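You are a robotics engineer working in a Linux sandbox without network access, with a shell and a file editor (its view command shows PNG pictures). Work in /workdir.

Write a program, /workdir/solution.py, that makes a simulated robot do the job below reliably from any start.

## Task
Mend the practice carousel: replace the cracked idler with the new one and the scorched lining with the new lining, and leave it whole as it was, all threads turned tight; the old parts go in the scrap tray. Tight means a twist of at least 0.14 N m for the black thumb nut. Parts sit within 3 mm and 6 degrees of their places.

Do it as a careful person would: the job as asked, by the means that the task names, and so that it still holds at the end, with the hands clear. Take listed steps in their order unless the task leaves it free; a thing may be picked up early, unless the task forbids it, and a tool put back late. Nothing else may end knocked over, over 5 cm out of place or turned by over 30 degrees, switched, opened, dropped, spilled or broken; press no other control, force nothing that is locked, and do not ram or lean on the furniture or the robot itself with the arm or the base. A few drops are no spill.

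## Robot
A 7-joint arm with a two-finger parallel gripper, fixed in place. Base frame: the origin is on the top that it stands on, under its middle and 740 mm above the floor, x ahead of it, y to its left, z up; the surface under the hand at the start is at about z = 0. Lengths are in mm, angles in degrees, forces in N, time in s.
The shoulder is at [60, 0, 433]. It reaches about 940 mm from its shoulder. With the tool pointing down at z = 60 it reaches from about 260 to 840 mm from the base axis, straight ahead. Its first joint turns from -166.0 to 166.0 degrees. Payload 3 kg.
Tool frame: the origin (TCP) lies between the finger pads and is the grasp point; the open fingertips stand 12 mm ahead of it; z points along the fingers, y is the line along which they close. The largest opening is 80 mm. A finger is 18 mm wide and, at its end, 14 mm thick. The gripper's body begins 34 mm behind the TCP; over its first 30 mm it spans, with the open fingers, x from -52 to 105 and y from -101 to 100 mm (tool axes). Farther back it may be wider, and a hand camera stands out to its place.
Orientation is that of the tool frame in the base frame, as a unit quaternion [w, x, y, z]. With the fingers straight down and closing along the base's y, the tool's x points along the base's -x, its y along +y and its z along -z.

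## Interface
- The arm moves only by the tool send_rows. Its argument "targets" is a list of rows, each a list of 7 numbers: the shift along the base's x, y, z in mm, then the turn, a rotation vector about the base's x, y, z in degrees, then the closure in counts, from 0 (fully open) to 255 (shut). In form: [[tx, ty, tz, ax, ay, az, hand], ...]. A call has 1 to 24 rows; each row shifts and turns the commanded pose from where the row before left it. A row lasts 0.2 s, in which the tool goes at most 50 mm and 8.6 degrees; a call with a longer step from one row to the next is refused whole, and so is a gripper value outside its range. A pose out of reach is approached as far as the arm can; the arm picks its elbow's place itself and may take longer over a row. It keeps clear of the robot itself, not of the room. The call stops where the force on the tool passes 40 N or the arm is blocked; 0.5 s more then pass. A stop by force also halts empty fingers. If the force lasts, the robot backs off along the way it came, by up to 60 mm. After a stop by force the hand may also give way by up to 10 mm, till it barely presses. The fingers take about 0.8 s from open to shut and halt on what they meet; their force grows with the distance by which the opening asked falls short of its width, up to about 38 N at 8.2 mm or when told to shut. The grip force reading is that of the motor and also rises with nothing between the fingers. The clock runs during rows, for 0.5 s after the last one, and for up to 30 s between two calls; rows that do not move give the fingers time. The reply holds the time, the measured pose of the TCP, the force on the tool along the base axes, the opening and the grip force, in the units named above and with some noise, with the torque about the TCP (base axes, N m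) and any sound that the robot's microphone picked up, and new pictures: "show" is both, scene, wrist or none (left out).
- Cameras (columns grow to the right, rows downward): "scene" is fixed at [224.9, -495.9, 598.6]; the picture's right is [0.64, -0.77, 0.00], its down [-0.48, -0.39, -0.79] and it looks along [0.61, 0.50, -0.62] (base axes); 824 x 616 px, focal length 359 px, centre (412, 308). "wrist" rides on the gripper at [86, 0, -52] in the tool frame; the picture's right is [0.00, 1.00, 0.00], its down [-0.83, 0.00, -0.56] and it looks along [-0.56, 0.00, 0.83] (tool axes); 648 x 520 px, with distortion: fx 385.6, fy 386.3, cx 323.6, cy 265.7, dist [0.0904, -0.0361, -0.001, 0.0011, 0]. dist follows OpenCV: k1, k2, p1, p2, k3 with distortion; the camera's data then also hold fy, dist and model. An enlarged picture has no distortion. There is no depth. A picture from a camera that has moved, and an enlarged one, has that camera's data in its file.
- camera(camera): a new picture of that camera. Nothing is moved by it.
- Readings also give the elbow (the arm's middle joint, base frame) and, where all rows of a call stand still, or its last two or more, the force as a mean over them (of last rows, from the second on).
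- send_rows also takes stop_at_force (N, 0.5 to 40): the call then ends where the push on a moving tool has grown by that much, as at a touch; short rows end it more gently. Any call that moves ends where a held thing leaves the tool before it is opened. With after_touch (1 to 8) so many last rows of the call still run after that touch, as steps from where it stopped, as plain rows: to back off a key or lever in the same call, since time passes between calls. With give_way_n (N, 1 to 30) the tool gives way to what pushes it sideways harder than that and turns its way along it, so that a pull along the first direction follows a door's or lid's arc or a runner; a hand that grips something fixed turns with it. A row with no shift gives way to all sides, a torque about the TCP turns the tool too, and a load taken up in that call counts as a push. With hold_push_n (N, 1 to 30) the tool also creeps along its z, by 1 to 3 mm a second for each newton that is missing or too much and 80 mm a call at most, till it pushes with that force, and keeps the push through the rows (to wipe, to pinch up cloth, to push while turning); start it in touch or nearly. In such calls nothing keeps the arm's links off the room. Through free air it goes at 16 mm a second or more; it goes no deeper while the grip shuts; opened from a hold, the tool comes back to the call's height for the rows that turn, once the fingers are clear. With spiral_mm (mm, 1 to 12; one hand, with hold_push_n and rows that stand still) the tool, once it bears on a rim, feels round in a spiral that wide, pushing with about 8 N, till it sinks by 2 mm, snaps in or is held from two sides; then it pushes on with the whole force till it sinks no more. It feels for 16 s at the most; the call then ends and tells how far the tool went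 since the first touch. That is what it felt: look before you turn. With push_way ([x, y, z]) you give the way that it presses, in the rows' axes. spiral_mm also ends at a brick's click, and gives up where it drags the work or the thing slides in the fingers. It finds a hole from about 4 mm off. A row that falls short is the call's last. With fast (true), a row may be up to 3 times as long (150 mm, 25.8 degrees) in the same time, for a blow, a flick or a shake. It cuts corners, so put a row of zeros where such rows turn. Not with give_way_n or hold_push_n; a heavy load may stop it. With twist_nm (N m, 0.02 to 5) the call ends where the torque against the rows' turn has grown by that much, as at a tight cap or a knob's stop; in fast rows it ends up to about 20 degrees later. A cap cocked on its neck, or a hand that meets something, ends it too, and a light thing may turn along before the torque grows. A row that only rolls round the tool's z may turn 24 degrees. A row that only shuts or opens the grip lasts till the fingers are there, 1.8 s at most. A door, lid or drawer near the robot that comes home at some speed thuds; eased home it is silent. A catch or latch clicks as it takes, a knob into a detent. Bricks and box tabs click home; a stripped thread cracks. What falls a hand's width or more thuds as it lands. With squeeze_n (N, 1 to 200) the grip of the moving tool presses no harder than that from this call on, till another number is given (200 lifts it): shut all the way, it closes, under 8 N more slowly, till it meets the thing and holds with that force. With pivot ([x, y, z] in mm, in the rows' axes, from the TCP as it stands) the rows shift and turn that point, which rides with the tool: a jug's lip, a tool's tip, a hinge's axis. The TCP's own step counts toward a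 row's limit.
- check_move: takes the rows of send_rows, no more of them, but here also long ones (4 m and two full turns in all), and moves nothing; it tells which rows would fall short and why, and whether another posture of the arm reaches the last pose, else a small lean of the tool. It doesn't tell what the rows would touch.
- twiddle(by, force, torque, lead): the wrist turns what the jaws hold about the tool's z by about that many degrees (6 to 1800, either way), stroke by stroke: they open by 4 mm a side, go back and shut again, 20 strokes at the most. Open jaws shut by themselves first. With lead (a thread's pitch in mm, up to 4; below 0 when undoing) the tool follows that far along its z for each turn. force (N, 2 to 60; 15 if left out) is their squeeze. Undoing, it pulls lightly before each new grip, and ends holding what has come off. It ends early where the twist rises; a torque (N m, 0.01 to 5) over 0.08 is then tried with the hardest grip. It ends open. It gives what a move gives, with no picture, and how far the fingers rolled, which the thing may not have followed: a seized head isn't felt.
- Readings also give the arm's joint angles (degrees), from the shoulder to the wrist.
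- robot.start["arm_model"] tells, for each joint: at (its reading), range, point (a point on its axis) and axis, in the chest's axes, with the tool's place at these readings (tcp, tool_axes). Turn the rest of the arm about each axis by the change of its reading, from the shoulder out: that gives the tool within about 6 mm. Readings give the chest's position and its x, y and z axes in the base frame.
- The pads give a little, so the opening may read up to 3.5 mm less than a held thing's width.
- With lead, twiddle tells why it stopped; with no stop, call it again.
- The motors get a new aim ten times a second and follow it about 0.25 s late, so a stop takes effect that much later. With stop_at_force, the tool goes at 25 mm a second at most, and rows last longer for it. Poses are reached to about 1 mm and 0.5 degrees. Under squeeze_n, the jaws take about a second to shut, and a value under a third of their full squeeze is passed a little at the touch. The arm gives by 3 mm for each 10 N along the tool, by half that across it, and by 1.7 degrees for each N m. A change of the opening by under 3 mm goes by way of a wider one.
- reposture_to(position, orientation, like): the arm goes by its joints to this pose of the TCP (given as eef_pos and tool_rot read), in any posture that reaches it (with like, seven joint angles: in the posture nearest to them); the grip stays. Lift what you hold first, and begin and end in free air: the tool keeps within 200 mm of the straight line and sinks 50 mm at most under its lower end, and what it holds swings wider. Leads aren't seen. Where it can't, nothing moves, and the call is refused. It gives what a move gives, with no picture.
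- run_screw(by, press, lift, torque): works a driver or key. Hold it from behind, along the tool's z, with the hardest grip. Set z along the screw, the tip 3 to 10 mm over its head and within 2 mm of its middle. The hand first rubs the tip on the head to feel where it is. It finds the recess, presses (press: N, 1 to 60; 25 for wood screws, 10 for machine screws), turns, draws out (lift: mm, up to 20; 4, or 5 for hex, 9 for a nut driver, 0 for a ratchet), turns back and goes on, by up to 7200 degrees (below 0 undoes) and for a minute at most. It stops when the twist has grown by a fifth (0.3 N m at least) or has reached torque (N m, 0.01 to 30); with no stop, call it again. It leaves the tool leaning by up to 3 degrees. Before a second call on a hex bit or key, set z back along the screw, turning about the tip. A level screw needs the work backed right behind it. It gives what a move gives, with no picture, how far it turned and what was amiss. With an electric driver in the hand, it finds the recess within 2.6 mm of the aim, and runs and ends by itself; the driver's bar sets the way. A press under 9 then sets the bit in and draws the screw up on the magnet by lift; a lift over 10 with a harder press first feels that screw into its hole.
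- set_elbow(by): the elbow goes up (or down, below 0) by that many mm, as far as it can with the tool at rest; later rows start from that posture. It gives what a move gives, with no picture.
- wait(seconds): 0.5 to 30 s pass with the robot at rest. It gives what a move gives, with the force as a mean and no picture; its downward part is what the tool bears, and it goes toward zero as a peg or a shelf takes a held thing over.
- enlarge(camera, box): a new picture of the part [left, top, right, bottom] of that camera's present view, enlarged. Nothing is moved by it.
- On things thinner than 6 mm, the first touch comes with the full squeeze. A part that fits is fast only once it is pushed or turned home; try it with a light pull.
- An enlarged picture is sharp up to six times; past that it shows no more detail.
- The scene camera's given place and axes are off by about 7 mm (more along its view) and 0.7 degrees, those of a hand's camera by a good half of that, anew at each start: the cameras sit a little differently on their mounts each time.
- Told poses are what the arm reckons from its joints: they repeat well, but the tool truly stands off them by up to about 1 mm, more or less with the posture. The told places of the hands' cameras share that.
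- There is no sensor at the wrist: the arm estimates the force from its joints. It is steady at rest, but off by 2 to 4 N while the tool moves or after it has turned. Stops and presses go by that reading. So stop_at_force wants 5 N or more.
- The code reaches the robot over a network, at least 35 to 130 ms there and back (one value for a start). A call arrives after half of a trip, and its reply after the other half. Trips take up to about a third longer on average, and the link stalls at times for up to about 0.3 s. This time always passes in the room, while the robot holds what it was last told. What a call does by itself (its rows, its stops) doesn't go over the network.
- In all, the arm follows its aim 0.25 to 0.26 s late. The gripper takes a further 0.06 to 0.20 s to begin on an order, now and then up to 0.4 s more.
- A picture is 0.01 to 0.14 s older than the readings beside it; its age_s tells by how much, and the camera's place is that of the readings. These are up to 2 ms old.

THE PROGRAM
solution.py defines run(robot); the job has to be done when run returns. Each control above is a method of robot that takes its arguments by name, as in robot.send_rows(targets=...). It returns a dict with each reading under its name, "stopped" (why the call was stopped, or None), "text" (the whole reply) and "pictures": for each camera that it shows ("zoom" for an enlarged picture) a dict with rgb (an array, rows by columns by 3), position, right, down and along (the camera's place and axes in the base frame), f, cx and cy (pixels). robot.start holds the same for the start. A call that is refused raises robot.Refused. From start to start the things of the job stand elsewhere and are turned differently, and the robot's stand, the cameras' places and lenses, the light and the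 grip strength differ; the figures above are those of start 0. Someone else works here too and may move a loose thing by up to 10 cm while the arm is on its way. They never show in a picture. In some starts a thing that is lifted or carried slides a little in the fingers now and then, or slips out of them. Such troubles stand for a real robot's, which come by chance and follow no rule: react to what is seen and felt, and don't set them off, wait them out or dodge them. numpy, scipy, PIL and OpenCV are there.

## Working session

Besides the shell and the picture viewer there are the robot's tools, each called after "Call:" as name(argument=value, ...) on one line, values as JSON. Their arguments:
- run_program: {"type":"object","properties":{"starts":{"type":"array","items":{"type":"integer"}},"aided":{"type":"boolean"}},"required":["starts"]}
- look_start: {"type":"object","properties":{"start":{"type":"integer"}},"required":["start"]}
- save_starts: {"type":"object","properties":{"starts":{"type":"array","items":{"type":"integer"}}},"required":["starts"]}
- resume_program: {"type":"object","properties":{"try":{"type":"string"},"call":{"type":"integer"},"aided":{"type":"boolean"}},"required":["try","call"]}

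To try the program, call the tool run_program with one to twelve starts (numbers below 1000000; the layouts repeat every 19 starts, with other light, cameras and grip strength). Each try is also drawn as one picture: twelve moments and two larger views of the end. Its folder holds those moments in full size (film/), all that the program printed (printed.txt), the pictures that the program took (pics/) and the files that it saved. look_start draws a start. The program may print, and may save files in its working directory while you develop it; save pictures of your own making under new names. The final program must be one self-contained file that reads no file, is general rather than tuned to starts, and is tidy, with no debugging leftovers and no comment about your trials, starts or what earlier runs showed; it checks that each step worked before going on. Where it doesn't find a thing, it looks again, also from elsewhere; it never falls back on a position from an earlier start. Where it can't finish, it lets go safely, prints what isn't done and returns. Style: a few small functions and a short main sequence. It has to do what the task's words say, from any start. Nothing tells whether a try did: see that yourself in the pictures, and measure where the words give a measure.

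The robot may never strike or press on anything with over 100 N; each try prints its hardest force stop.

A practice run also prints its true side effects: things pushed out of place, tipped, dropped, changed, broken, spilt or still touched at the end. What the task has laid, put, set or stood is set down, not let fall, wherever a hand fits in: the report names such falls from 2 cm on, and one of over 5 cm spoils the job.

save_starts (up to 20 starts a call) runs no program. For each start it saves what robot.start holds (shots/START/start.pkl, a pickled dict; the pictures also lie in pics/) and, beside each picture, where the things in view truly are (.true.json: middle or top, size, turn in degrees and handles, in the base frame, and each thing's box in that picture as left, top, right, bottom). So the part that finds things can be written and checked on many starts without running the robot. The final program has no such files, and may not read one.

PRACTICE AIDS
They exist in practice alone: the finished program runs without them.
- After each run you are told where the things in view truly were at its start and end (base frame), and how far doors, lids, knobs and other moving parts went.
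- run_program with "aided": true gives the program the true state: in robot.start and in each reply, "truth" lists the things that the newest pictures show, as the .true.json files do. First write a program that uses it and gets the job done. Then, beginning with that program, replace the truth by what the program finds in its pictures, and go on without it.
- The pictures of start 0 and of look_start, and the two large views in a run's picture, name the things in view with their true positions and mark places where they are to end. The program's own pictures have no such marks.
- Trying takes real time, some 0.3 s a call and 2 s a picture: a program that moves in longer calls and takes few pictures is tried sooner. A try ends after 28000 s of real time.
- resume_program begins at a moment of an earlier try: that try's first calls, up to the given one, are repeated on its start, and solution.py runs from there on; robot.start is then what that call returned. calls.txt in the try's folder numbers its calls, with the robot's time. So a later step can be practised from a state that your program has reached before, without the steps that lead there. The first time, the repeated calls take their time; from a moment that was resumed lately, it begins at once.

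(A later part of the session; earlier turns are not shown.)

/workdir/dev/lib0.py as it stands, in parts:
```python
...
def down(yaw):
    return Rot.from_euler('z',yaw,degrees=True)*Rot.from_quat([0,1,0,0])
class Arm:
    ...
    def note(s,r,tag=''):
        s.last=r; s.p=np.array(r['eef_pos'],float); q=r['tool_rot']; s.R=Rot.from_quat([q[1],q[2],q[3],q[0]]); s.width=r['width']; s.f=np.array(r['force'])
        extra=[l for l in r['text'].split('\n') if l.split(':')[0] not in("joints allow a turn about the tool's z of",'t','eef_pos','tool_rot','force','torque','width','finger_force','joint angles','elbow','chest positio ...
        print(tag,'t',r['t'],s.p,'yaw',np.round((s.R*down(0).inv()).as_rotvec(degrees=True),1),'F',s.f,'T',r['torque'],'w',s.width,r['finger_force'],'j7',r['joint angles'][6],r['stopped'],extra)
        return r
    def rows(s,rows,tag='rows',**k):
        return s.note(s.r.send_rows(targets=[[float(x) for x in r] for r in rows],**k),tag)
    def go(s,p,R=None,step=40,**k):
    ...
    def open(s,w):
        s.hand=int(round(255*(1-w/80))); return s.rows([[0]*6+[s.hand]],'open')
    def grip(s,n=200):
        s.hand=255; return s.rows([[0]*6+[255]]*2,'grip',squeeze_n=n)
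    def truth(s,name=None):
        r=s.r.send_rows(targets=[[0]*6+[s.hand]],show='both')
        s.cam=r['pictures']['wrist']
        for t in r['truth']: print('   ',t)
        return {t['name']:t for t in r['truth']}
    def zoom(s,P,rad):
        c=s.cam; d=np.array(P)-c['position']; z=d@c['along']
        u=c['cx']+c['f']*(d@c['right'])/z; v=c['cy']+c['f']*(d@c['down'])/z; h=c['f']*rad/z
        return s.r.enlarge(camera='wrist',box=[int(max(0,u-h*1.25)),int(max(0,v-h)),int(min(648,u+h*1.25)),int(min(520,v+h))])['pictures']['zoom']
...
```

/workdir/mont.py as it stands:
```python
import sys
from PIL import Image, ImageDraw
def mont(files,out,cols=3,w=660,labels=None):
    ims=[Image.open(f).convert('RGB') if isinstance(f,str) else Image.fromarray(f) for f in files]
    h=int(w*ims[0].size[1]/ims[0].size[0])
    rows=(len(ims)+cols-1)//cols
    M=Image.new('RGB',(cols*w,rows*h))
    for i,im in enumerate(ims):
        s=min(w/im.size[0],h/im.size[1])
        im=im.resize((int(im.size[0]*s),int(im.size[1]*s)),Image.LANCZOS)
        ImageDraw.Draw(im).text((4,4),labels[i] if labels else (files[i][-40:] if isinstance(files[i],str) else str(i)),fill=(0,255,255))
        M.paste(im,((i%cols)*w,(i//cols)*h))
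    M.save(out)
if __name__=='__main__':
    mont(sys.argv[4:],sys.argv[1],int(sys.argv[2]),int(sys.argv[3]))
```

```bash
cd /workdir; grep -v "'name': '" runs/006_start6/printed.txt | sed 's/"joints allow.*//; s/, .stops so far.*//'; python3 mont.py v/a.png 3 660 $(ls runs/006_start6/pics/*_{wrist,zoom}.png | sort | tail -n 10)
```

```text
start t 240.3 [420.7 229.3 149.7] yaw [ 0.1  0.1 89.5] F [-1.5 -0.2 -2.9] T [0.03, -0.38, 0.1] w 79.8 0.0 j7 -27.7 None ['4.50 times; it has an f, cx and cy of its own']
go t 243.3 [400.7  99.4 400.8] yaw [ 0.2 -0.2  0. ] F [ 1.8 -0.6 -0.2] T [0.12, 0.13, -0.09] w 79.8 0.1 j7 -8.1 None []
go t 244.7 [399.5  -1.2 519.8] yaw [-0.1 -0.1  0.3] F [ 0.7 -1.6  0. ] T [0.07, 0.18, -0.14] w 79.8 0.0 j7 -18.0 None []
go t 248.0 [399.5   0.6 519.6] yaw [-0.1 -0.1 89.8] F [ 0.2 -0.2 -3.4] T [0.05, -0.29, -0.14] w 79.8 0.0 j7 -95.6 None []
go t 251.1 [399.6   0.7 520.1] yaw [ 0.1  0.1 -0.5] F [-1.4 -1.3 -0.7] T [0.25, -0.08, 0.06] w 79.8 0.1 j7 -17.4 None []
go t 254.1 [399.1   0.1 519.7] yaw [  0.1   0.1 -89.9] F [-0.2 -2.2  3.5] T [0.27, 0.27, -0.1] w 79.8 0.0 j7 57.8 None []
go t 257.2 [400.5  99.4 399.2] yaw [-0.1 -0.2  0.7] F [ 2.2 -3.8  1.2] T [0.28, 0.18, -0.1] w 79.8 0.1 j7 -9.7 None []
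go t 259.6 [400.3 229.3 130.8] yaw [ 0.   0.1 -0.3] F [-1.4 -0.9 -0.8] T [0.06, -0.03, -0.12] w 79.8 0.1 j7 -7.3 None []
go t 260.6 [400.  230.1  89.8] yaw [ 0.1  0.  -0.3] F [-0.5 -1.4 -0.8] T [0.19, 0.02, -0.02] w 79.8 0.1 j7 -17.6 None []
go t 264.1 [399.8 230.2  77.5] yaw [0.1 0.  0.1] F [-0.5 -1.8  1.3] T [0.03, -0.04, 0.0] w 79.8 0.1 j7 -22.2 stopped in row 15: the force on the tool passed its limit at 40 N (the readings are from after the stop); the commanded pose is now the measured one ['stops so far: 1, the hardest at 40 N', 'stopped in row 15: the force on the tool passed its limit at 40 N (the readings are from after the stop); the commanded pose is now the measured one']
go t 265.0 [399.9 230.3  78.9] yaw [0.1 0.  0.1] F [ 0.6 -0.9  0. ] T [0.03, 0.01, -0.17] w 79.8 0.0 j7 -22.0 None ['stops so far: 1, the hardest at 40 N']
go t 265.8 [399.9 230.3  78.9] yaw [0.1 0.  0.1] F [ 0.5 -0.8  0.2] T [-0.02, 0.03, -0.17] w 79.8 0.2 j7 -22.0 None ['stops so far: 1, the hardest at 40 N']
grip t 268.2 [399.9 230.2  78.7] yaw [0.1 0.  0.1] F [ 0.5 -1.2  1.1] T [0.02, 0.06, -0.14] w 53.2 18.7 j7 -22.1 None ['mean force: [0.43, -1.11, 1.01]'
go t 272.6 [399.8 229.8 150.8] yaw [-0.2  0.  -0.2] F [-2.8  0.3  0.4] T [0.0, -0.24, -0.07] w 53.2 18.6 j7 -8.5 None ['stops so far: 1, the hardest at 40 N']
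go t 275.4 [639.7 309.8 149.9] yaw [-0.2  0.  -0.3] F [-1.9 -1.6  0.6] T [0.03, -0.17, 0.21] w 53.2 18.3 j7 -1.1 None ['stops so far: 1, the hardest at 40 N']
go t 276.6 [640.6 311.   40.6] yaw [ 0.2 -0.2  0.2] F [-0.3  0.6 -1.4] T [0.15, -0.15, 0.04] w 53.2 18.4 j7 -3.3 None ['stops so far: 1, the hardest at 40 N']
go t 279.2 [641.1 309.6  17.5] yaw [0.  0.3 0.2] F [-3.1 -1.  -0.7] T [-0.07, -0.25, 0.04] w 53.2 18.8 j7 -3.2 stopped in row 11: the force on the tool changed by as much as was asked; the commanded pose now lies on the row's line, as far along as the tool got ['stops so far: 1, the hardest at 40 N', "stopped in row 11: the force on the tool changed by as much as was asked; the commanded pose now lies on the row's line, as far along as the tool got"]
open t 280.2 [640.2 309.6  17.4] yaw [0.  0.3 0.2] F [-3.1 -1.   0.6] T [-0.04, -0.12, -0.01] w 70.3 0.0 j7 -3.3 None ['mean force: [-3.04, -0.99, 0.71]'
go t 281.6 [639.8 309.9 149.9] yaw [ 0.1 -0.2 -0.2] F [-2.8 -0.7  1.3] T [-0.06, -0.11, -0.06] w 70.3 0.0 j7 -1.4 None ['stops so far: 1, the hardest at 40 N']
go t 283.4 [444.7 230.7 149.3] yaw [0.  0.  0.1] F [-1.7  1.6  2. ] T [-0.24, 0.03, 0.05] w 70.3 0.1 j7 -11.7 None ['stops so far: 1, the hardest at 40 N']
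open t 285.4 [445.1 230.6 149.8] yaw [0.  0.1 0.1] F [-1.5  1.1 -1.1] T [-0.11, -0.07, 0.02] w 39.2 0.1 j7 -11.5 None ['mean force: [-1.89, 1.33, -0.24]'
go t 290.2 [445.2 230.4  68.6] yaw [-0.1  0.1  0.1] F [ 1.6 -3.   1.4] T [0.35, 0.24, 0.02] w 39.2 0.0 j7 -21.7 None ['stops so far: 1, the hardest at 40 N']
go t 291.0 [445.1 230.7  67.4] yaw [0.  0.1 0.1] F [ 1.6 -1.8  0.1] T [0.16, 0.21, 0.11] w 39.2 0.1 j7 -21.8 None ['stops so far: 1, the hardest at 40 N']
grip t 292.6 [445.  229.8  67.5] yaw [ 0.  -0.3 -0.2] F [ 0.1 -3.   1.9] T [0.14, 0.05, 0.14] w 17.1 25.2 j7 -22.1 None ['mean force: [0.1, -2.57, 1.18]'
rows t 294.7 [445.  229.8  67.5] yaw [ 0.  -0.3 -0.2] F [ 1.6 -1.7 -6. ] T [0.08, 0.13, 0.12] w 17.1 25.9 j7 -22.1 None ['mean force: [1.47, -1.74, -4.88]'
rows t 295.9 [445.2 229.7  70.8] yaw [ 0.1 -0.3 -0.2] F [ 0.5 -1.8  0.5] T [0.01, -0.02, 0.02] w 17.1 25.3 j7 -21.8 None ['mean force: [0.33, -1.62, 0.2]', 'heard: pop'
rows t 297.1 [444.9 229.9  72.5] yaw [ 0.  -0.3 -0.2] F [ 0.6 -1.2  2.1] T [0.03, 0.08, 0.04] w 17.1 25.9 j7 -21.6 None ['mean force: [0.78, -1.05, 2.05]'
rows t 298.3 [445.  229.5  73.4] yaw [ 0.  -0.3 -0.2] F [ 1.7 -0.5  0.6] T [-0.07, 0.14, 0.12] w 17.1 25.7 j7 -21.5 None ['mean force: [1.42, -0.58, 0.93]'
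rows t 299.5 [444.6 230.5  75. ] yaw [ 0.1 -0.3 -0.2] F [-1.7 -1.   0.9] T [0.04, -0.07, -0.03] w 17.1 25.0 j7 -21.2 None ['mean force: [-0.85, -1.16, 0.69]'
rows t 300.7 [444.7 230.4  76.9] yaw [ 0.1 -0.3 -0.2] F [-0.5 -0.7  1.4] T [-0.06, 0.09, 0.0] w 17.1 25.0 j7 -21.0 None ['mean force: [-0.6, -0.51, 0.79]'
rows t 301.9 [444.7 230.3  78.2] yaw [ 0.1 -0.3 -0.2] F [0.6 0.  0. ] T [-0.11, 0.1, 0.04] w 17.1 25.5 j7 -20.8 None ['mean force: [0.03, 0.39, 0.18]'
rows t 303.1 [444.8 230.2  79.9] yaw [ 0.1 -0.3 -0.2] F [ 0.5 -1.4  0. ] T [0.1, 0.05, 0.03] w 17.1 25.6 j7 -20.7 None ['mean force: [0.4, -1.47, 0.25]'
```

View /workdir/v/a.png

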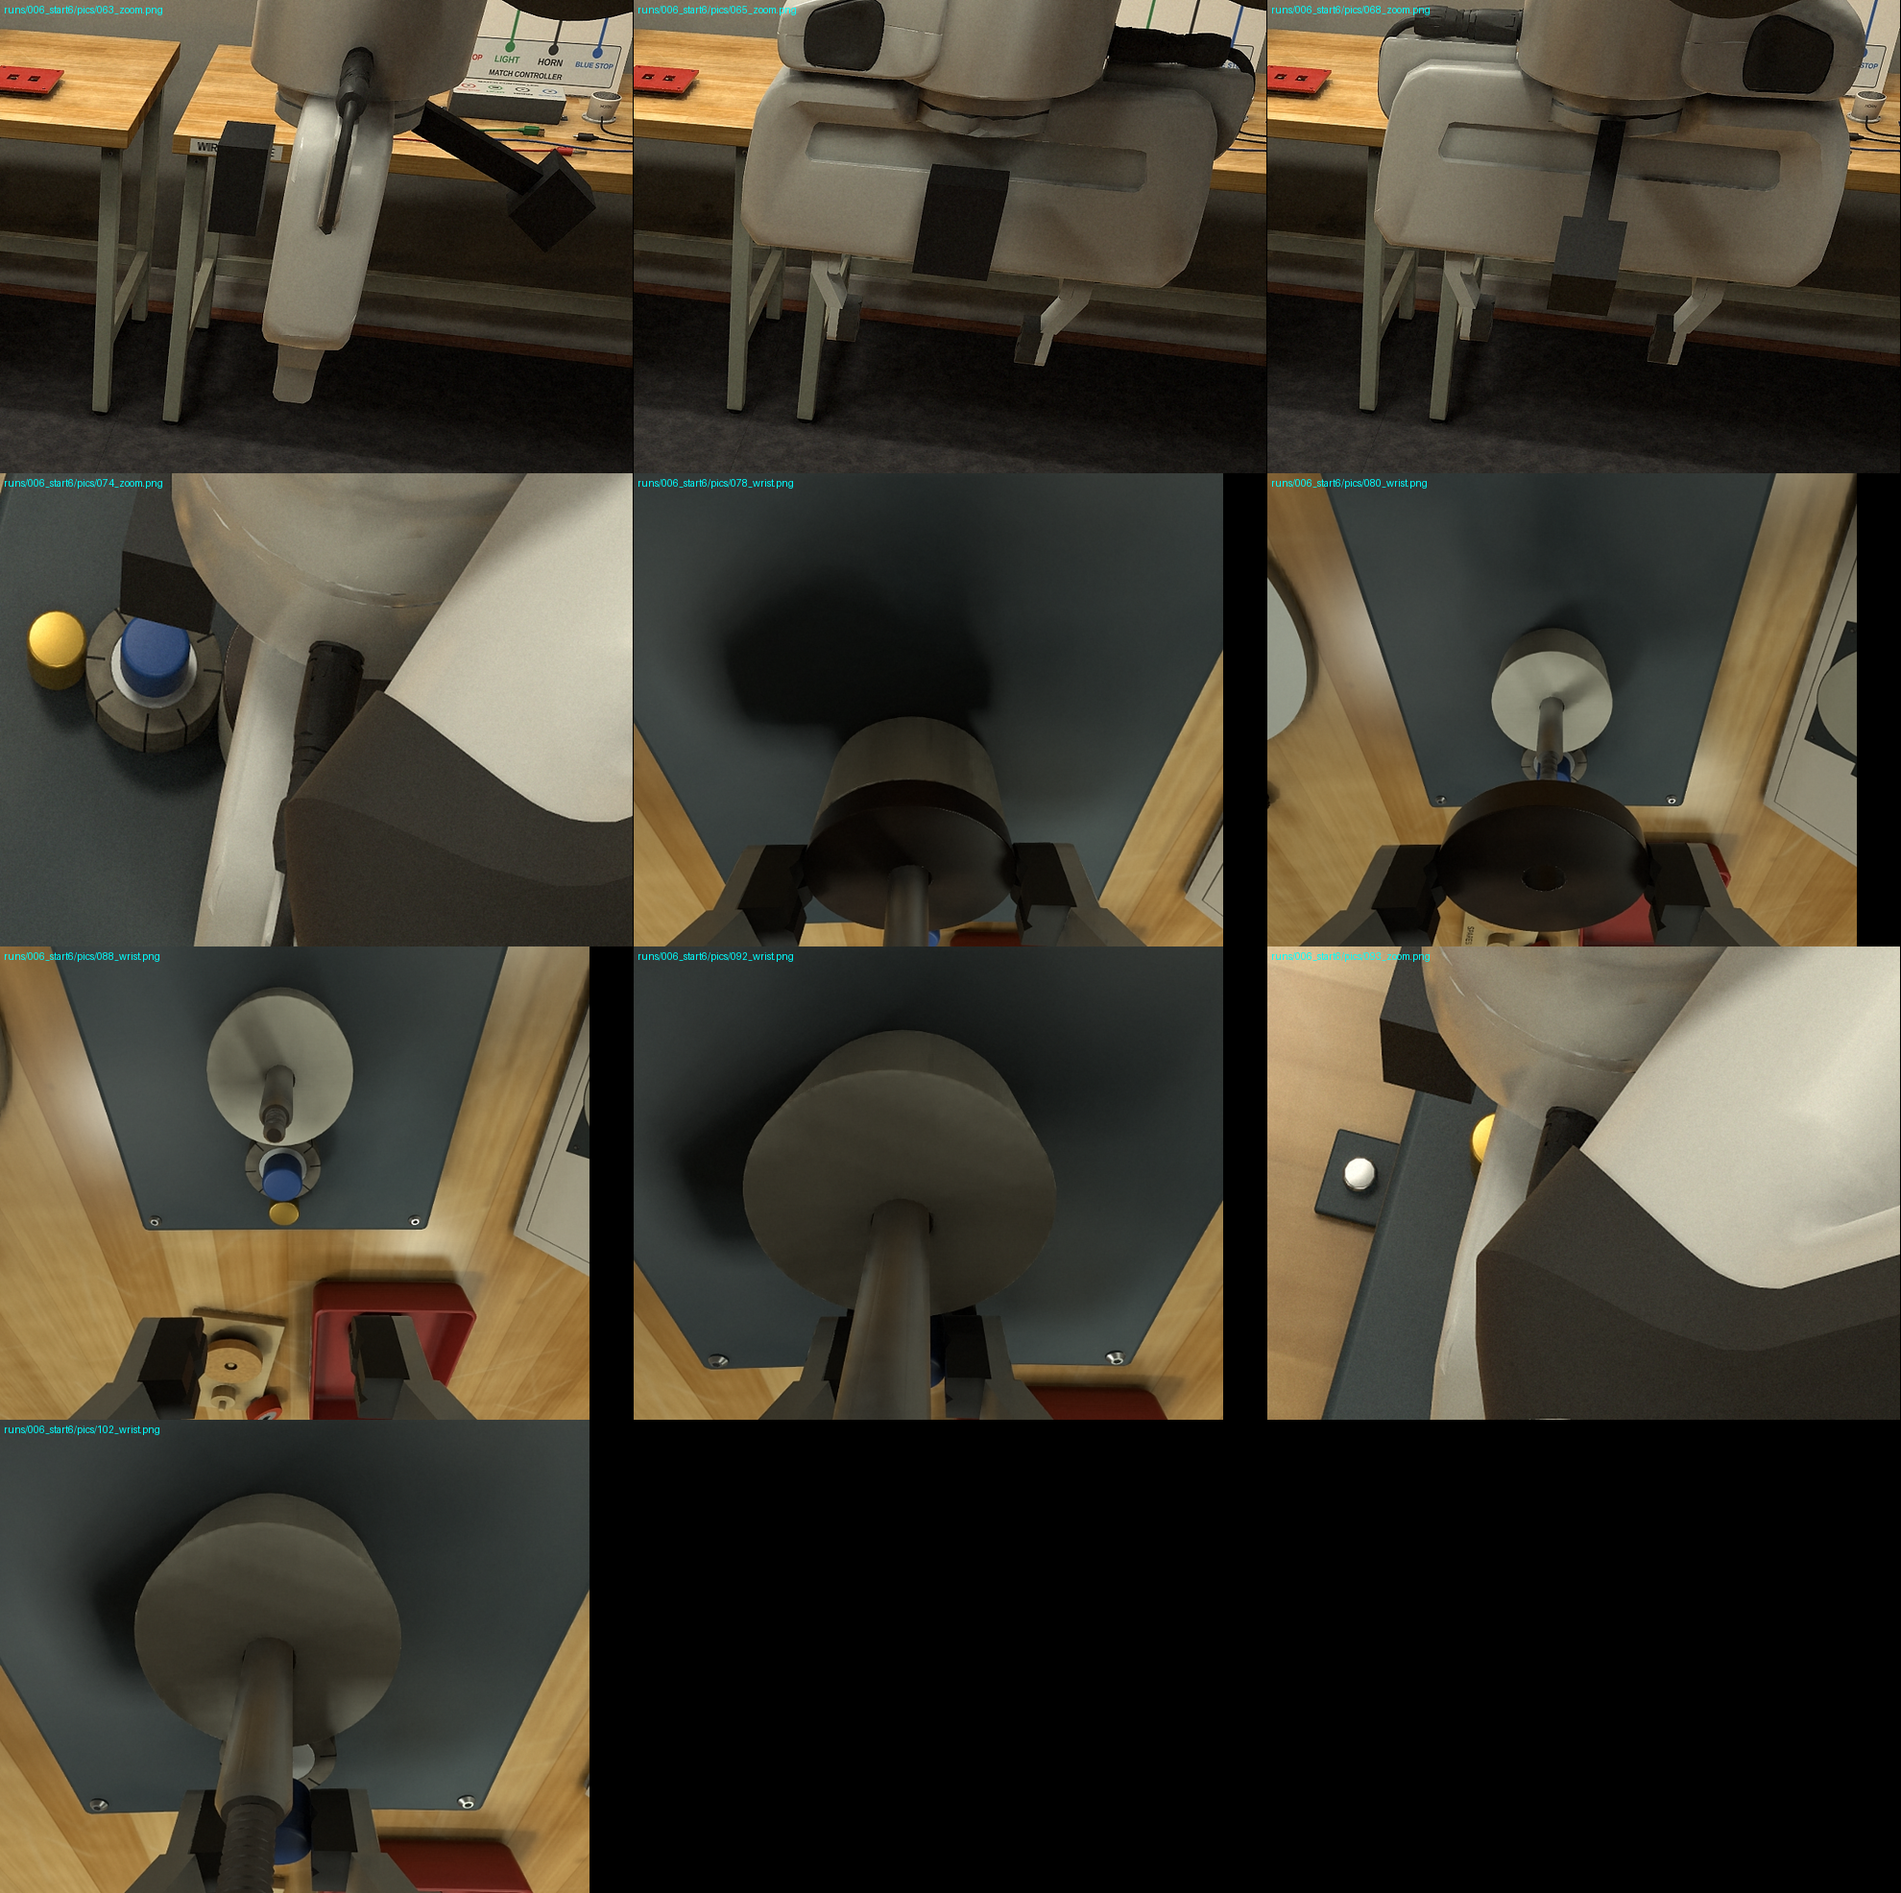

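```bash
cd /workdir; tail -1 runs/006_start6/calls.txt
cat dev/lib0.py - > solution.py <<'E'
def run(robot):
    a=Arm(robot); a.hand=255
    a.go([445,230,150],down(0))
    a.go([570,50,150],down(0))
    a.go([570,50,25],down(0))
    a.go([570,50,0],down(0),step=2,stop_at_force=6)
    a.open(40)
    a.go([570,50,90],down(0))
    a.truth(); a.zoom([570,50,10],20)
    a.go([570,50,150],down(0))
    a.go([445,230,150],down(0))
    a.open(52)
    a.go([445,230,55],down(0),step=5,stop_at_force=6)
    a.grip(30)
    a.go([445,230,150],down(0),step=5,stop_at_force=15)
    a.truth();a.zoom(a.p,25)
    a.go([700,310,150],down(0))
    a.go([700,310,40],down(0))
    a.go([700,310,0],down(0),step=3,stop_at_force=6)
    a.open(60)
    a.go([700,310,150],down(0))
    a.go([445,230,140],down(60))
    a.truth();a.zoom([445,230,50],20);a.zoom([400,230,95],25)
    a.go([445,230,140],down(-60))
    a.truth();a.zoom([445,230,50],20);a.zoom([400,230,95],25)
    a.go([445,230,140],down(0))
    Z=[0]*6+[a.hand]
    for i in range(3): a.rows([Z]*2,'zero')
    for i in range(3): a.note(robot.wait(seconds=1),'wait')
    for i in range(5): a.rows([[0.3,0,0,0,0,0,a.hand]],'x+.3')
    for i in range(5): a.rows([[0,0.3,0,0,0,0,a.hand],Z,Z],'y+.3')
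    for i in range(5): a.rows([[0,0,-.3,0,0,0,a.hand]],'z-.3')
    for i in range(3):
        a.rows([[10,0,0,0,0,0,a.hand]],'x+10')
        a.rows([[-10,0,0,0,0,0,a.hand]],'x-10')
        a.rows([Z]*5,'zero')
    a.go([660,180,100],down(0))
    a.truth();a.zoom([660,180,26],35)
    a.go([766,203,100],down(0))
    a.truth();a.zoom([766,203,14],35)
    a.go([766,203,100],down(-80))
    a.truth();a.zoom([766,203,14],35)
E
```

```text
89 303.8 s send_rows
```

Call:
resume_program(try="006_start6", call=89, aided=true)

```text
start 6: the program ran to its end; ended at 388 s after 69 calls; force stops 1, the hardest at 40 N; side effects: none; picture: runs/007_start6/film.png
truly, at the start (base frame, mm): new idler middle [766.0, 203.0, 14.0], turned -3.0 degrees; new lining middle [660.0, 180.0, 22.0], turned -12.0 degrees; carousel disc middle [400.0, 230.0, 86.0], turned 0.0 degrees; black thumb nut middle [400.0, 230.0, 108.0], turned 0.0 degrees; scrap tray top [670.0, 310.0, 4.0], turned 0.0 degrees
truly, at the end (base frame, mm): drive wheel middle [400.0, 230.0, 52.0], turned 0.0 degrees; new idler middle [766.0, 203.0, 14.0], turned -3.0 degrees; new lining middle [660.0, 180.0, 22.0], turned -12.0 degrees; carousel disc middle [381.0, 1.0, 13.0], turned 0.0 degrees; cracked idler middle [700.0, 311.0, 11.0], turned 0.0 degrees; scorched lining middle [641.0, 310.0, 8.0], turned 0.0 degrees; scrap tray top [670.0, 310.0, 4.0], turned 0.0 degrees; spares board middle [697.0, 172.0, 13.0], turned -12.0 degrees; scrap tray middle [670.0, 310.0, 15.0], turned 0.0 degrees
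0, 26.0], 'yaw': 0.0, 'tilt': 0, 'foot_top_z': [39.0, 65.0]}
    {'name': 'new idler', 'centre': [766.0, 203.0, 14.0], 'size': [36.0, 36.0, 14.0], 'yaw': -3.0, 'tilt': 24, 'foot_top_z': [-1.0, 28.0]}
    {'name': 'new lining', 'centre': [660.0, 180.0, 22.0], 'size': [54.0, 54.0, 8.0], 'yaw': -12.0, 'tilt': 0, 'foot_top_z': [18.0, 26.0]}
    {'name': 'carousel disc', 'centre': [381.0, 1.0, 13.0], 'size': [180.0, 180.0, 26.0], 'yaw': 0.0, 'tilt': 0, 'foot_top_z': [0.0, 26.0]}
    {'name': 'cracked idler', 'centre': [700.0, 311.0, 11.0], 'size': [36.0, 36.0, 14.0], 'yaw': 0.0, 'tilt': 0, 'foot_top_z': [4.0, 18.0]}
    {'name': 'scorched lining', 'centre': [641.0, 310.0, 8.0], 'size': [54.0, 54.0, 8.0], 'yaw': 0.0, 'tilt': 0, 'foot_top_z': [4.0, 12.0]}
    {'name': 'scrap tray', 'top': [670.0, 310.0, 4.0], 'size': [174.0, 114.0], 'yaw': 0.0}
    {'name': 'spares board', 'centre': [697.0, 172.0, 13.0], 'size': [150.0, 80.0, 25.0], 'yaw': -12.0, 'tilt': 0, 'foot_top_z': [0.0, 25.0]}
    {'name': 'scrap tray', 'centre': [670.0, 310.0, 15.0], 'size': [180.0, 120.0, 30.0], 'yaw': 0.0, 'tilt': 0, 'foot_top_z': [0.0, 30.0]}
go t 387.2 [765.2 203.4 100.5] yaw [  0.1  -0.2 -80.3] F [ 3.2 -3.   4.3] T [0.47, 0.64, -0.1] w 60.2 0.1 j7 70.9 None ['stops so far: 1, the hardest at 40 N']
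    {'name': 'drive wheel', 'centre': [400.0, 230.0, 52.0], 'size': [54.0, 54.0, 26.0], 'yaw': 0.0, 'tilt': 0, 'foot_top_z': [39.0, 65.0]}
    {'name': 'new idler', 'centre': [766.0, 203.0, 14.0], 'size': [36.0, 36.0, 14.0], 'yaw': -3.0, 'tilt': 24, 'foot_top_z': [-1.0, 28.0]}
    {'name': 'new lining', 'centre': [660.0, 180.0, 22.0], 'size': [54.0, 54.0, 8.0], 'yaw': -12.0, 'tilt': 0, 'foot_top_z': [18.0, 26.0]}
    {'name': 'carousel disc', 'centre': [381.0, 1.0, 13.0], 'size': [180.0, 180.0, 26.0], 'yaw': 0.0, 'tilt': 0, 'foot_top_z': [0.0, 26.0]}
    {'name': 'cracked idler', 'centre': [700.0, 311.0, 11.0], 'size': [36.0, 36.0, 14.0], 'yaw': 0.0, 'tilt': 0, 'foot_top_z': [4.0, 18.0]}
    {'name': 'scorched lining', 'centre': [641.0, 310.0, 8.0], 'size': [54.0, 54.0, 8.0], 'yaw': 0.0, 'tilt': 0, 'foot_top_z': [4.0, 12.0]}
    {'name': 'scrap tray', 'top': [670.0, 310.0, 4.0], 'size': [174.0, 114.0], 'yaw': 0.0}
    {'name': 'spares board', 'centre': [697.0, 172.0, 13.0], 'size': [150.0, 80.0, 25.0], 'yaw': -12.0, 'tilt': 0, 'foot_top_z': [0.0, 25.0]}
    {'name': 'scrap tray', 'centre': [670.0, 310.0, 15.0], 'size': [180.0, 120.0, 30.0], 'yaw': 0.0, 'tilt': 0, 'foot_top_z': [0.0, 30.0]}
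```

```bash
cd /workdir; grep -v "'name': '" runs/007_start6/printed.txt | sed 's/"joints allow.*//; s/.stops so far.*//; s/ T \[[^]]*\]//; s/; the commanded.*//'; python3 mont.py v/a.png 3 660 $(ls runs/007_start6/pics/*_zoom.png | sort | tail -n 9)
```

```text
start t 303.8 [444.7 230.2  79.6] yaw [ 0.1 -0.3 -0.3] F [ 0.3 -2.   0. ] w 17.1 25.6 j7 -20.7 None ['mean force: [0.36, -1.7, 0.14]', 
go t 304.9 [445.1 229.8 150.3] yaw [-0.1  0.2  0.3] F [1.4 1.  1. ] w 17.1 25.6 j7 -11.3 None [
go t 306.7 [570.3  49.6 149.3] yaw [ 0.1 -0.1 -0.1] F [ 0.6 -1.5  1.5] w 17.1 25.4 j7 -34.6 None [
go t 308.0 [569.5  50.   25. ] yaw [ 0.  -0.1 -0.1] F [ 2.8 -1.  -0.4] w 17.1 25.4 j7 -43.1 None [
go t 310.1 [569.4  50.7  14.2] yaw [ 0.   0.  -0.1] F [-3.7 -0.2  2.6] w 17.1 25.1 j7 -43.5 stopped in row 7: the force on the tool changed by as much as was asked
open t 311.3 [569.5  50.4  14.1] yaw [ 0.   0.  -0.1] F [-2.  -1.8  1.2] w 40.2 0.0 j7 -43.6 None ['mean force: [-2.54, -1.11, 1.65]', 
go t 312.3 [570.3  49.6  90.1] yaw [ 0.   0.  -0.1] F [-2.3  0.2  2.3] w 40.2 0.1 j7 -39.3 None [
go t 314.2 [569.4  50.3 150.3] yaw [ 0.   0.  -0.1] F [-3.5 -1.3  1. ] w 40.2 0.1 j7 -34.4 None [
go t 316.0 [445.6 229.1 149.7] yaw [-0.2 -0.1  0.3] F [-1.1  0.2  0. ] w 40.2 0.0 j7 -11.8 None [
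open t 317.0 [445.6 229.5 149.7] yaw [-0.1  0.   0.5] F [-2.3  0.4 -0.1] w 52.1 0.0 j7 -11.9 None ['mean force: [-1.95, 0.41, -0.58]', 
go t 321.4 [446.1 229.5  54.5] yaw [-0.1  0.  -0.1] F [-0.2 -2.1  0. ] w 52.1 0.1 j7 -23.1 None [
grip t 322.9 [446.  229.4  54.4] yaw [-0.1  0.  -0.1] F [ 0.2 -1.2  2.1] w 35.3 28.5 j7 -23.1 None ['mean force: [-0.21, -1.75, 1.33]', 
go t 327.5 [443.8 229.4 150. ] yaw [0.3 0.2 0. ] F [-0.7  1.2 -2. ] w 35.3 28.8 j7 -11.9 None [
go t 331.2 [699.5 310.8 151.2] yaw [ 0.1 -0.1  0. ] F [0.8 1.  0.2] w 35.3 28.5 j7 0.6 None [
go t 332.5 [700.5 309.2  39.2] yaw [ 0.1 -0.1  0. ] F [-2.4  2.5 -2.8] w 35.3 28.6 j7 0.8 None [
go t 335.0 [700.4 310.5  19.4] yaw [ 0.1 -0.1  0. ] F [ 1.2 -1.5  2.8] w 35.3 28.9 j7 1.3 stopped in row 9: the force on the tool changed by as much as was asked
open t 336.9 [700.8 309.6  19.4] yaw [-0.5  0.3  0. ] F [ 3.  -1.2  2.2] w 60.2 0.1 j7 1.9 None ['mean force: [1.91, -2.45, 3.0]', 
go t 338.3 [699.7 310.5 149.9] yaw [ 0.3 -0.3  0. ] F [ 2.1 -1.6 -0.7] w 60.2 0.0 j7 0.1 None [
go t 340.5 [445.  229.9 139.7] yaw [-0.5  0.1 60.4] F [3.2 0.5 0.5] w 60.2 0.0 j7 -66.9 None [
go t 345.3 [445.2 229.6 139.7] yaw [  0.1  -0.2 -60.4] F [ 1.7 -2.1  4.6] w 60.2 0.0 j7 44.3 None [
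go t 348.5 [445.  230.2 140.1] yaw [ 0.2 -0.1  0.3] F [ 2.  -1.4  1. ] w 60.2 0.0 j7 -13.4 None [
zero t 349.5 [445.  230.1 140. ] yaw [ 0.2 -0.1  0. ] F [ 1.2 -1.8  1.8] w 60.2 0.0 j7 -13.1 None ['mean force: [1.2, -1.57, 1.78]', 
zero t 350.5 [445.  230.1 140. ] yaw [ 0.2 -0.1  0. ] F [ 0.8 -2.1  1.6] w 60.2 0.1 j7 -13.1 None ['mean force: [0.85, -1.83, 1.54]', 
zero t 351.4 [445.  230.1 140. ] yaw [ 0.2 -0.1  0. ] F [ 0.4 -2.6  1.6] w 60.2 0.0 j7 -13.1 None ['mean force: [0.45, -2.33, 1.56]', 
wait t 353.0 [445.  230.1 140. ] yaw [ 0.2 -0.1  0. ] F [ 0.2 -2.6  1.6] w 60.2 0.1 j7 -13.1 None ['mean force: [0.24, -2.41, 1.71]', 
wait t 354.6 [445.  230.1 140. ] yaw [ 0.2 -0.1  0. ] F [-0.1 -3.   1.4] w 60.2 0.0 j7 -13.1 None ['mean force: [-0.04, -2.84, 1.66]', 
wait t 356.2 [445.  230.1 140. ] yaw [ 0.2 -0.1  0. ] F [-0.8 -3.2  1.2] w 60.2 0.1 j7 -13.1 None ['mean force: [-0.54, -3.31, 1.48]', 
x+.3 t 357.0 [445.  230.1 140. ] yaw [ 0.2 -0.1  0. ] F [-0.6 -3.   1.4] w 60.2 0.0 j7 -13.1 None [
x+.3 t 357.8 [445.9 230.3 139.7] yaw [ 0.2 -0.1  0. ] F [ 1.4 -1.2  2.7] w 60.2 0.1 j7 -13.1 None [
x+.3 t 358.6 [445.9 230.3 139.7] yaw [ 0.2 -0.1  0. ] F [ 1.3 -1.3  2.6] w 60.2 0.0 j7 -13.1 None [
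x+.3 t 359.3 [445.9 230.3 139.7] yaw [ 0.2 -0.1  0. ] F [ 1.2 -1.6  2.9] w 60.2 0.1 j7 -13.1 None [
x+.3 t 360.1 [446.9 230.6 139.9] yaw [ 0.2 -0.1  0. ] F [ 1.5 -0.8  2.9] w 60.2 0.1 j7 -13.1 None [
y+.3 t 361.3 [446.9 230.6 139.9] yaw [ 0.2 -0.1  0. ] F [ 2.2 -0.3  2.4] w 60.2 0.1 j7 -13.1 None ['mean force: [2.02, -0.62, 2.59]', 
y+.3 t 362.5 [446.9 230.6 139.9] yaw [ 0.2 -0.1  0. ] F [ 2.4 -0.8  2.4] w 60.2 0.0 j7 -13.1 None ['mean force: [2.51, -0.67, 2.58]', 
y+.3 t 363.7 [446.9 230.6 139.9] yaw [ 0.2 -0.1  0. ] F [ 2.8 -0.8  2.4] w 60.2 0.0 j7 -13.1 None ['mean force: [2.72, -0.86, 2.32]', 
y+.3 t 364.9 [446.7 231.6 139.9] yaw [ 0.2 -0.1  0. ] F [ 2.  -0.9  3.2] w 60.2 0.0 j7 -13.0 None ['mean force: [2.01, -0.84, 3.18]', 
y+.3 t 366.0 [446.7 231.6 139.9] yaw [ 0.2 -0.1  0. ] F [ 2.  -0.6  2.9] w 60.2 0.0 j7 -13.0 None ['mean force: [1.97, -0.73, 2.99]', 
z-.3 t 366.8 [446.7 231.6 139.9] yaw [ 0.2 -0.1  0. ] F [ 2.3 -0.5  2.7] w 60.2 0.1 j7 -13.0 None [
z-.3 t 367.6 [446.7 231.6 139.9] yaw [ 0.2 -0.1  0. ] F [ 2.  -1.   2.9] w 60.2 0.0 j7 -13.0 None [
z-.3 t 368.4 [446.9 231.5 138.9] yaw [ 0.2 -0.1  0. ] F [ 2.5 -2.1  0.9] w 60.2 0.1 j7 -13.1 None [
z-.3 t 369.2 [446.8 231.5 139. ] yaw [ 0.2 -0.1  0. ] F [ 2.3 -1.9  1.4] w 60.2 0.0 j7 -13.1 None [
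z-.3 t 370.0 [446.8 231.5 138.9] yaw [ 0.2 -0.1  0. ] F [ 2.4 -1.8  1.1] w 60.2 0.1 j7 -13.1 None [
x+10 t 370.9 [456.5 231.4 138.6] yaw [0.2 0.  0. ] F [0.8 0.1 1.8] w 60.2 0.1 j7 -12.9 None [
x-10 t 371.7 [447.5 231.7 138.6] yaw [ 0.2 -0.2  0. ] F [ 2.6 -2.7  1.9] w 60.2 0.1 j7 -12.9 None [
zero t 373.3 [446.3 231.5 138.6] yaw [ 0.2 -0.1  0. ] F [ 0.4 -3.2  2.5] w 60.2 0.0 j7 -12.9 None ['mean force: [0.53, -2.8, 2.49]', 
x+10 t 374.1 [456.7 231.4 138.4] yaw [0.2 0.  0. ] F [1.9 0.5 2.8] w 60.2 0.1 j7 -13.1 None [
x-10 t 374.8 [446.8 231.8 138.9] yaw [ 0.2 -0.2  0. ] F [ 1.7 -1.5  3.8] w 60.2 0.0 j7 -13.0 None [
zero t 376.4 [447.  231.7 138.8] yaw [ 0.2 -0.1  0. ] F [ 2.7 -1.5  3.5] w 60.2 0.1 j7 -13.0 None ['mean force: [2.74, -1.36, 3.61]', 
x+10 t 377.2 [457.1 231.5 138.4] yaw [0.2 0.  0. ] F [ 0.6 -0.1  3.3] w 60.2 0.0 j7 -13.1 None [
x-10 t 378.0 [446.8 231.8 138.7] yaw [ 0.2 -0.2  0. ] F [ 1.6 -3.6  2. ] w 60.2 0.0 j7 -13.1 None [
zero t 379.6 [447.  231.7 138.6] yaw [ 0.2 -0.1  0. ] F [ 0.6 -2.6  2.5] w 60.2 0.0 j7 -13.0 None ['mean force: [0.76, -3.24, 2.31]', 
go t 381.4 [659.3 180.3 100. ] yaw [-0.2  0.5  0.1] F [ 2.  -2.8  3.6] w 60.2 0.1 j7 -17.1 None [
go t 383.5 [766.7 203.3  99.6] yaw [-0.3 -0.1  0.1] F [ 0.7 -1.   2.5] w 60.2 0.1 j7 -6.9 None [
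go t 387.2 [765.2 203.4 100.5] yaw [  0.1  -0.2 -80.3] F [ 3.2 -3.   4.3] w 60.2 0.1 j7 70.9 None [
```

View /workdir/v/a.png

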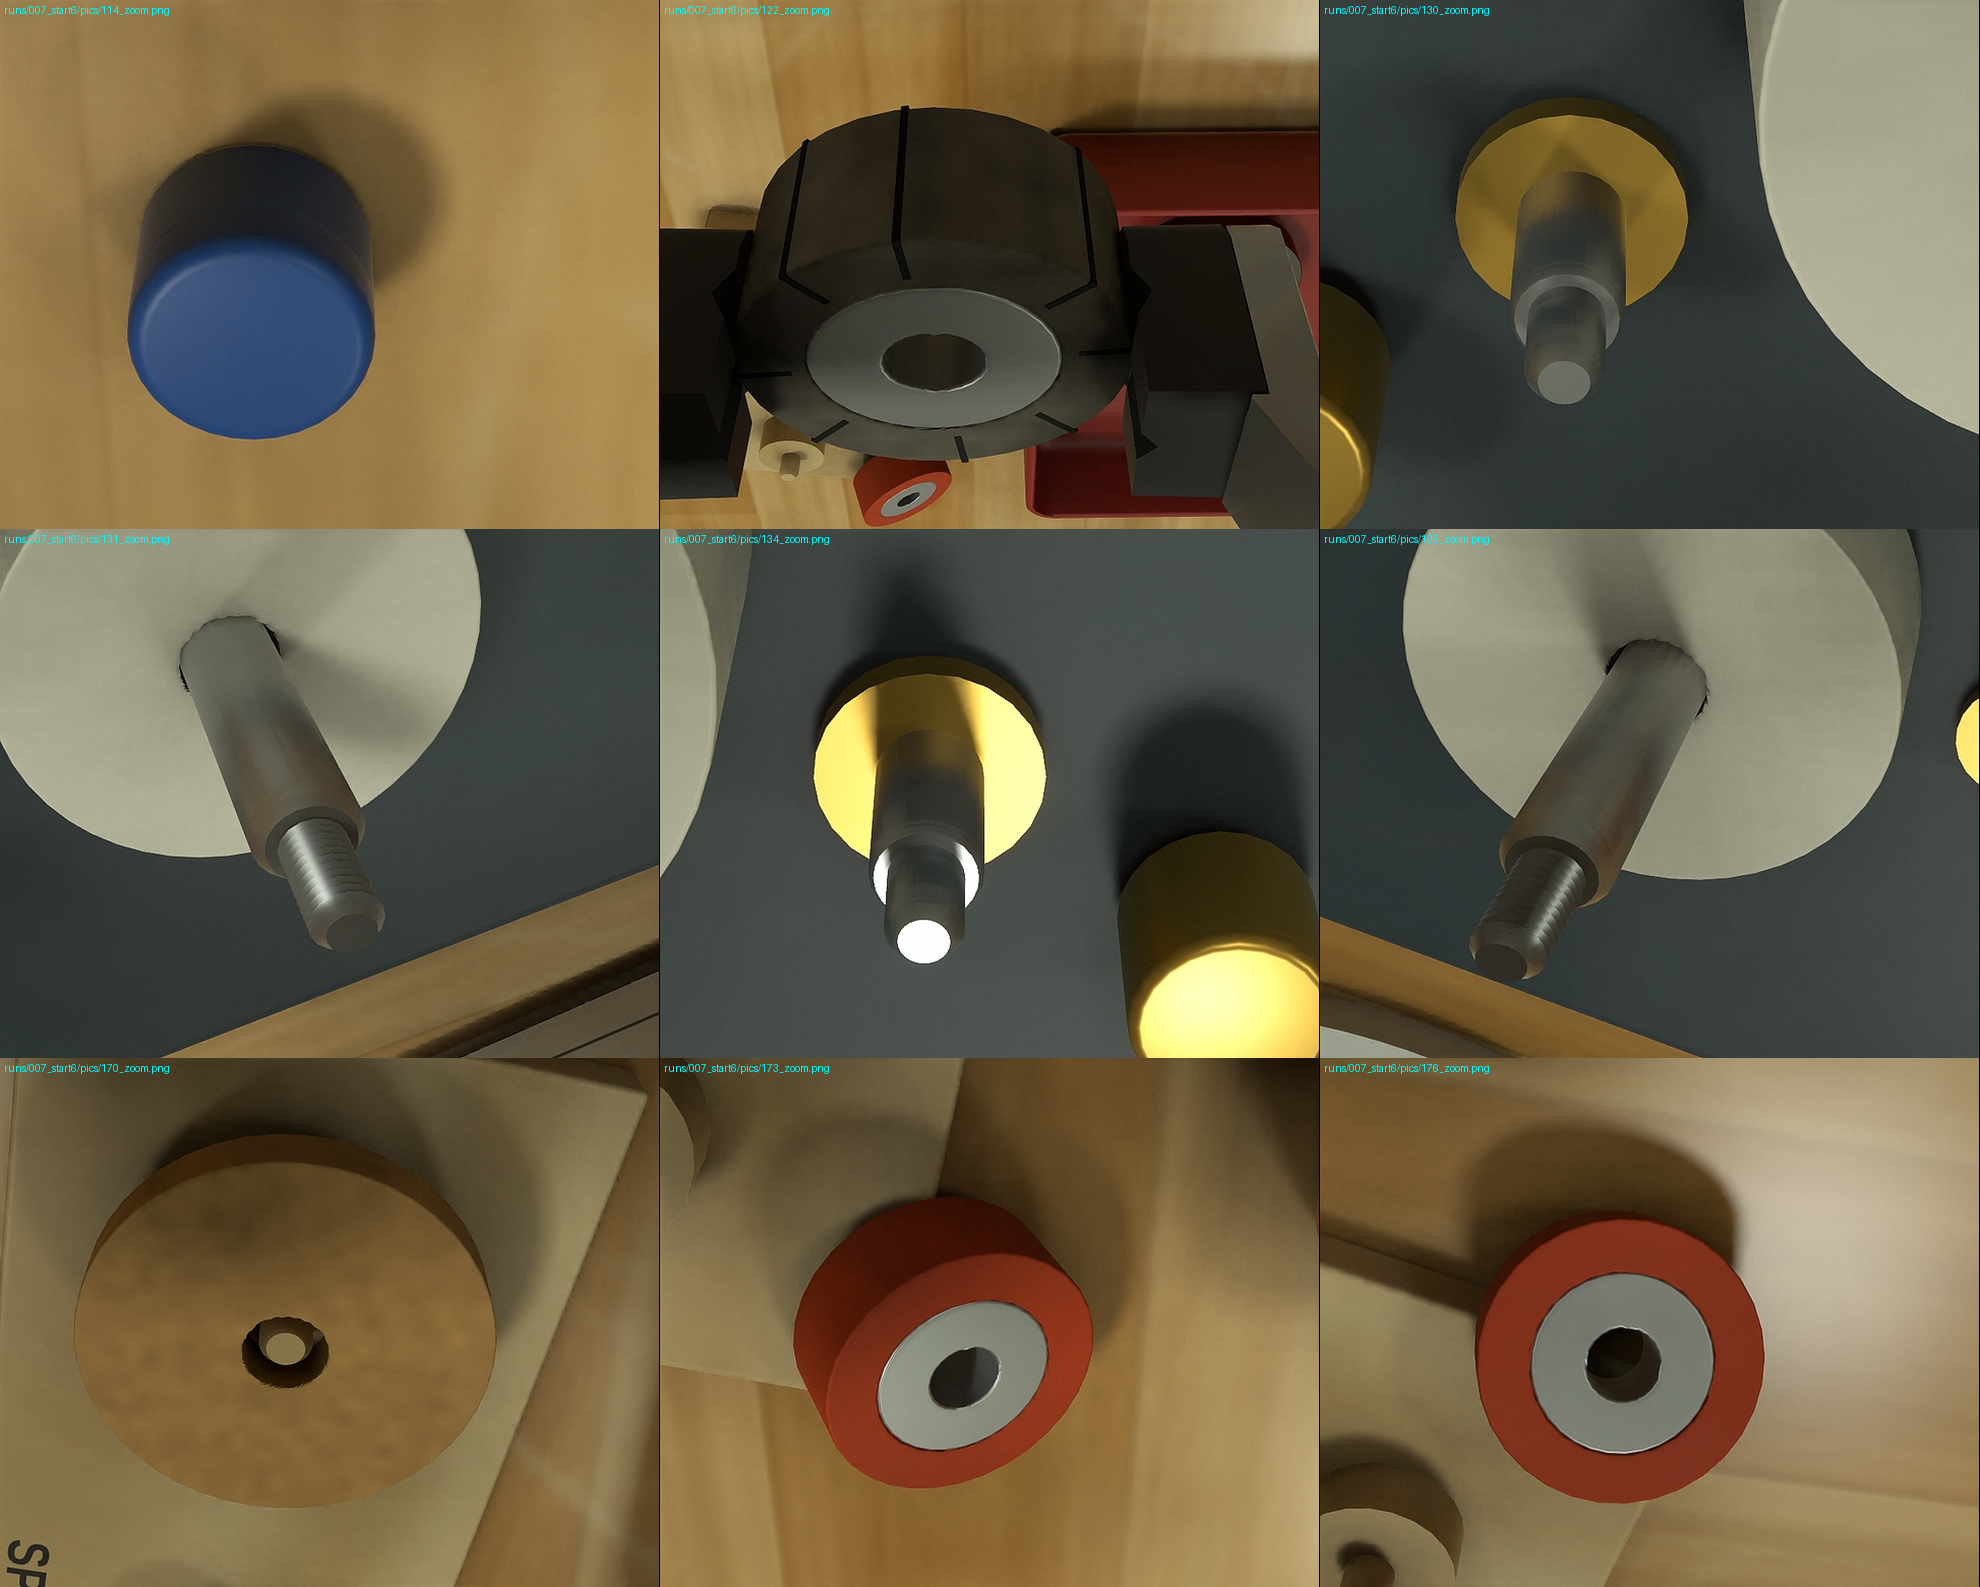

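```bash
cd /workdir; tail -1 runs/007_start6/calls.txt
cat >> dev/lib0.py <<'E'
def fine(a,p,R,tol=0.35):
    a.go(p,R)
    for i in range(8):
        e=np.array(p)-a.p
        if np.linalg.norm(e[:2])<tol and abs(e[2])<.6: break
        a.rows([[*(e*0.7),0,0,0,a.hand],[0]*6+[a.hand]],'fine')
E
cat dev/lib0.py - > solution.py <<'E'
def run(robot):
    a=Arm(robot)
    n=Rot.from_rotvec(24*np.array([-np.sin(np.radians(78)),np.cos(np.radians(78)),0]),degrees=True)
    ax=n.apply([0,0,1]); c=np.array([766,203,14.])
    a.go([766,203,100],down(0))
    a.go(c+60*ax,n*down(78)); a.open(50)
    a.go(c+8*ax,n*down(78),stop_at_force=6)
    a.grip()
    a.go(a.p+[0,0,60])
    a.go([600,230,150],down(0))
    a.go([445,230,150],down(0))
    T=a.truth();a.zoom(a.p,25)
    off=np.array(T['new idler']['centre'])-a.p; print('OFF',off)
    fine(a,np.array([445,230,46+28])-off,down(0))
    a.go(a.p-[0,0,31],step=2,stop_at_force=6)
    a.truth()
    a.open(50)
    a.go([445,230,150],down(0))
    a.go([570,50,150],down(0))
    a.go([570,50,40],down(0))
    fine(a,[569.5,50.4,15],down(0))
    a.grip()
    a.go([570,50,150],down(0))
    a.go([445,230,150],down(0))
    T=a.truth();a.zoom(a.p,25)
    fine(a,[445,229.8,69+14],down(0))
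    a.go(a.p-[0,0,17],step=1,stop_at_force=6)
    a.truth()
    for i in range(6):
        a.rows([[0,0,-1,0,0,0,255],[0,0,0,0,0,0,255],[0,0,0,0,0,0,255]])
        if a.f[2]>20: break
    a.truth()
    a.open(40)
    a.go([445,230,150],down(0))
    a.open(75)
    a.go([660,180,150],down(0))
    a.go([660,180,60],down(0))
    fine(a,[660,180,32],down(0))
    a.grip()
    a.go([660,180,150],down(0))
    a.go([400,230,150],down(0))
    T=a.truth();a.zoom(a.p,35)
    fine(a,[400,230,130],down(0))
    a.go([400,230,77.5],step=3,stop_at_force=6)
    a.open(70)
    a.go([400,230,150],down(0))
    a.go([380.5,0.8,150],down(0))
    a.go([380.5,0.8,50],down(0))
    fine(a,[380.5,0.8,22],down(0))
    a.grip()
    a.go([380.5,0.8,150],down(0))
    a.go([400,230,150],down(0))
    fine(a,[400,229.8,138],down(0))
    a.go([400,229.8,90],step=3,stop_at_force=6)
    a.open(60)
    a.go([400,230,150],down(0))
    a.go([520.5,0,150],down(0))
    a.go([520.5,0,50],down(0))
    fine(a,[520.5,-0.2,14],down(0))
    a.grip()
    a.go([520.5,0,150],down(0))
    a.go([400,230,150],down(0))
    T=a.truth();a.zoom(a.p,25)
E
```

```text
158 388.1 s enlarge
```

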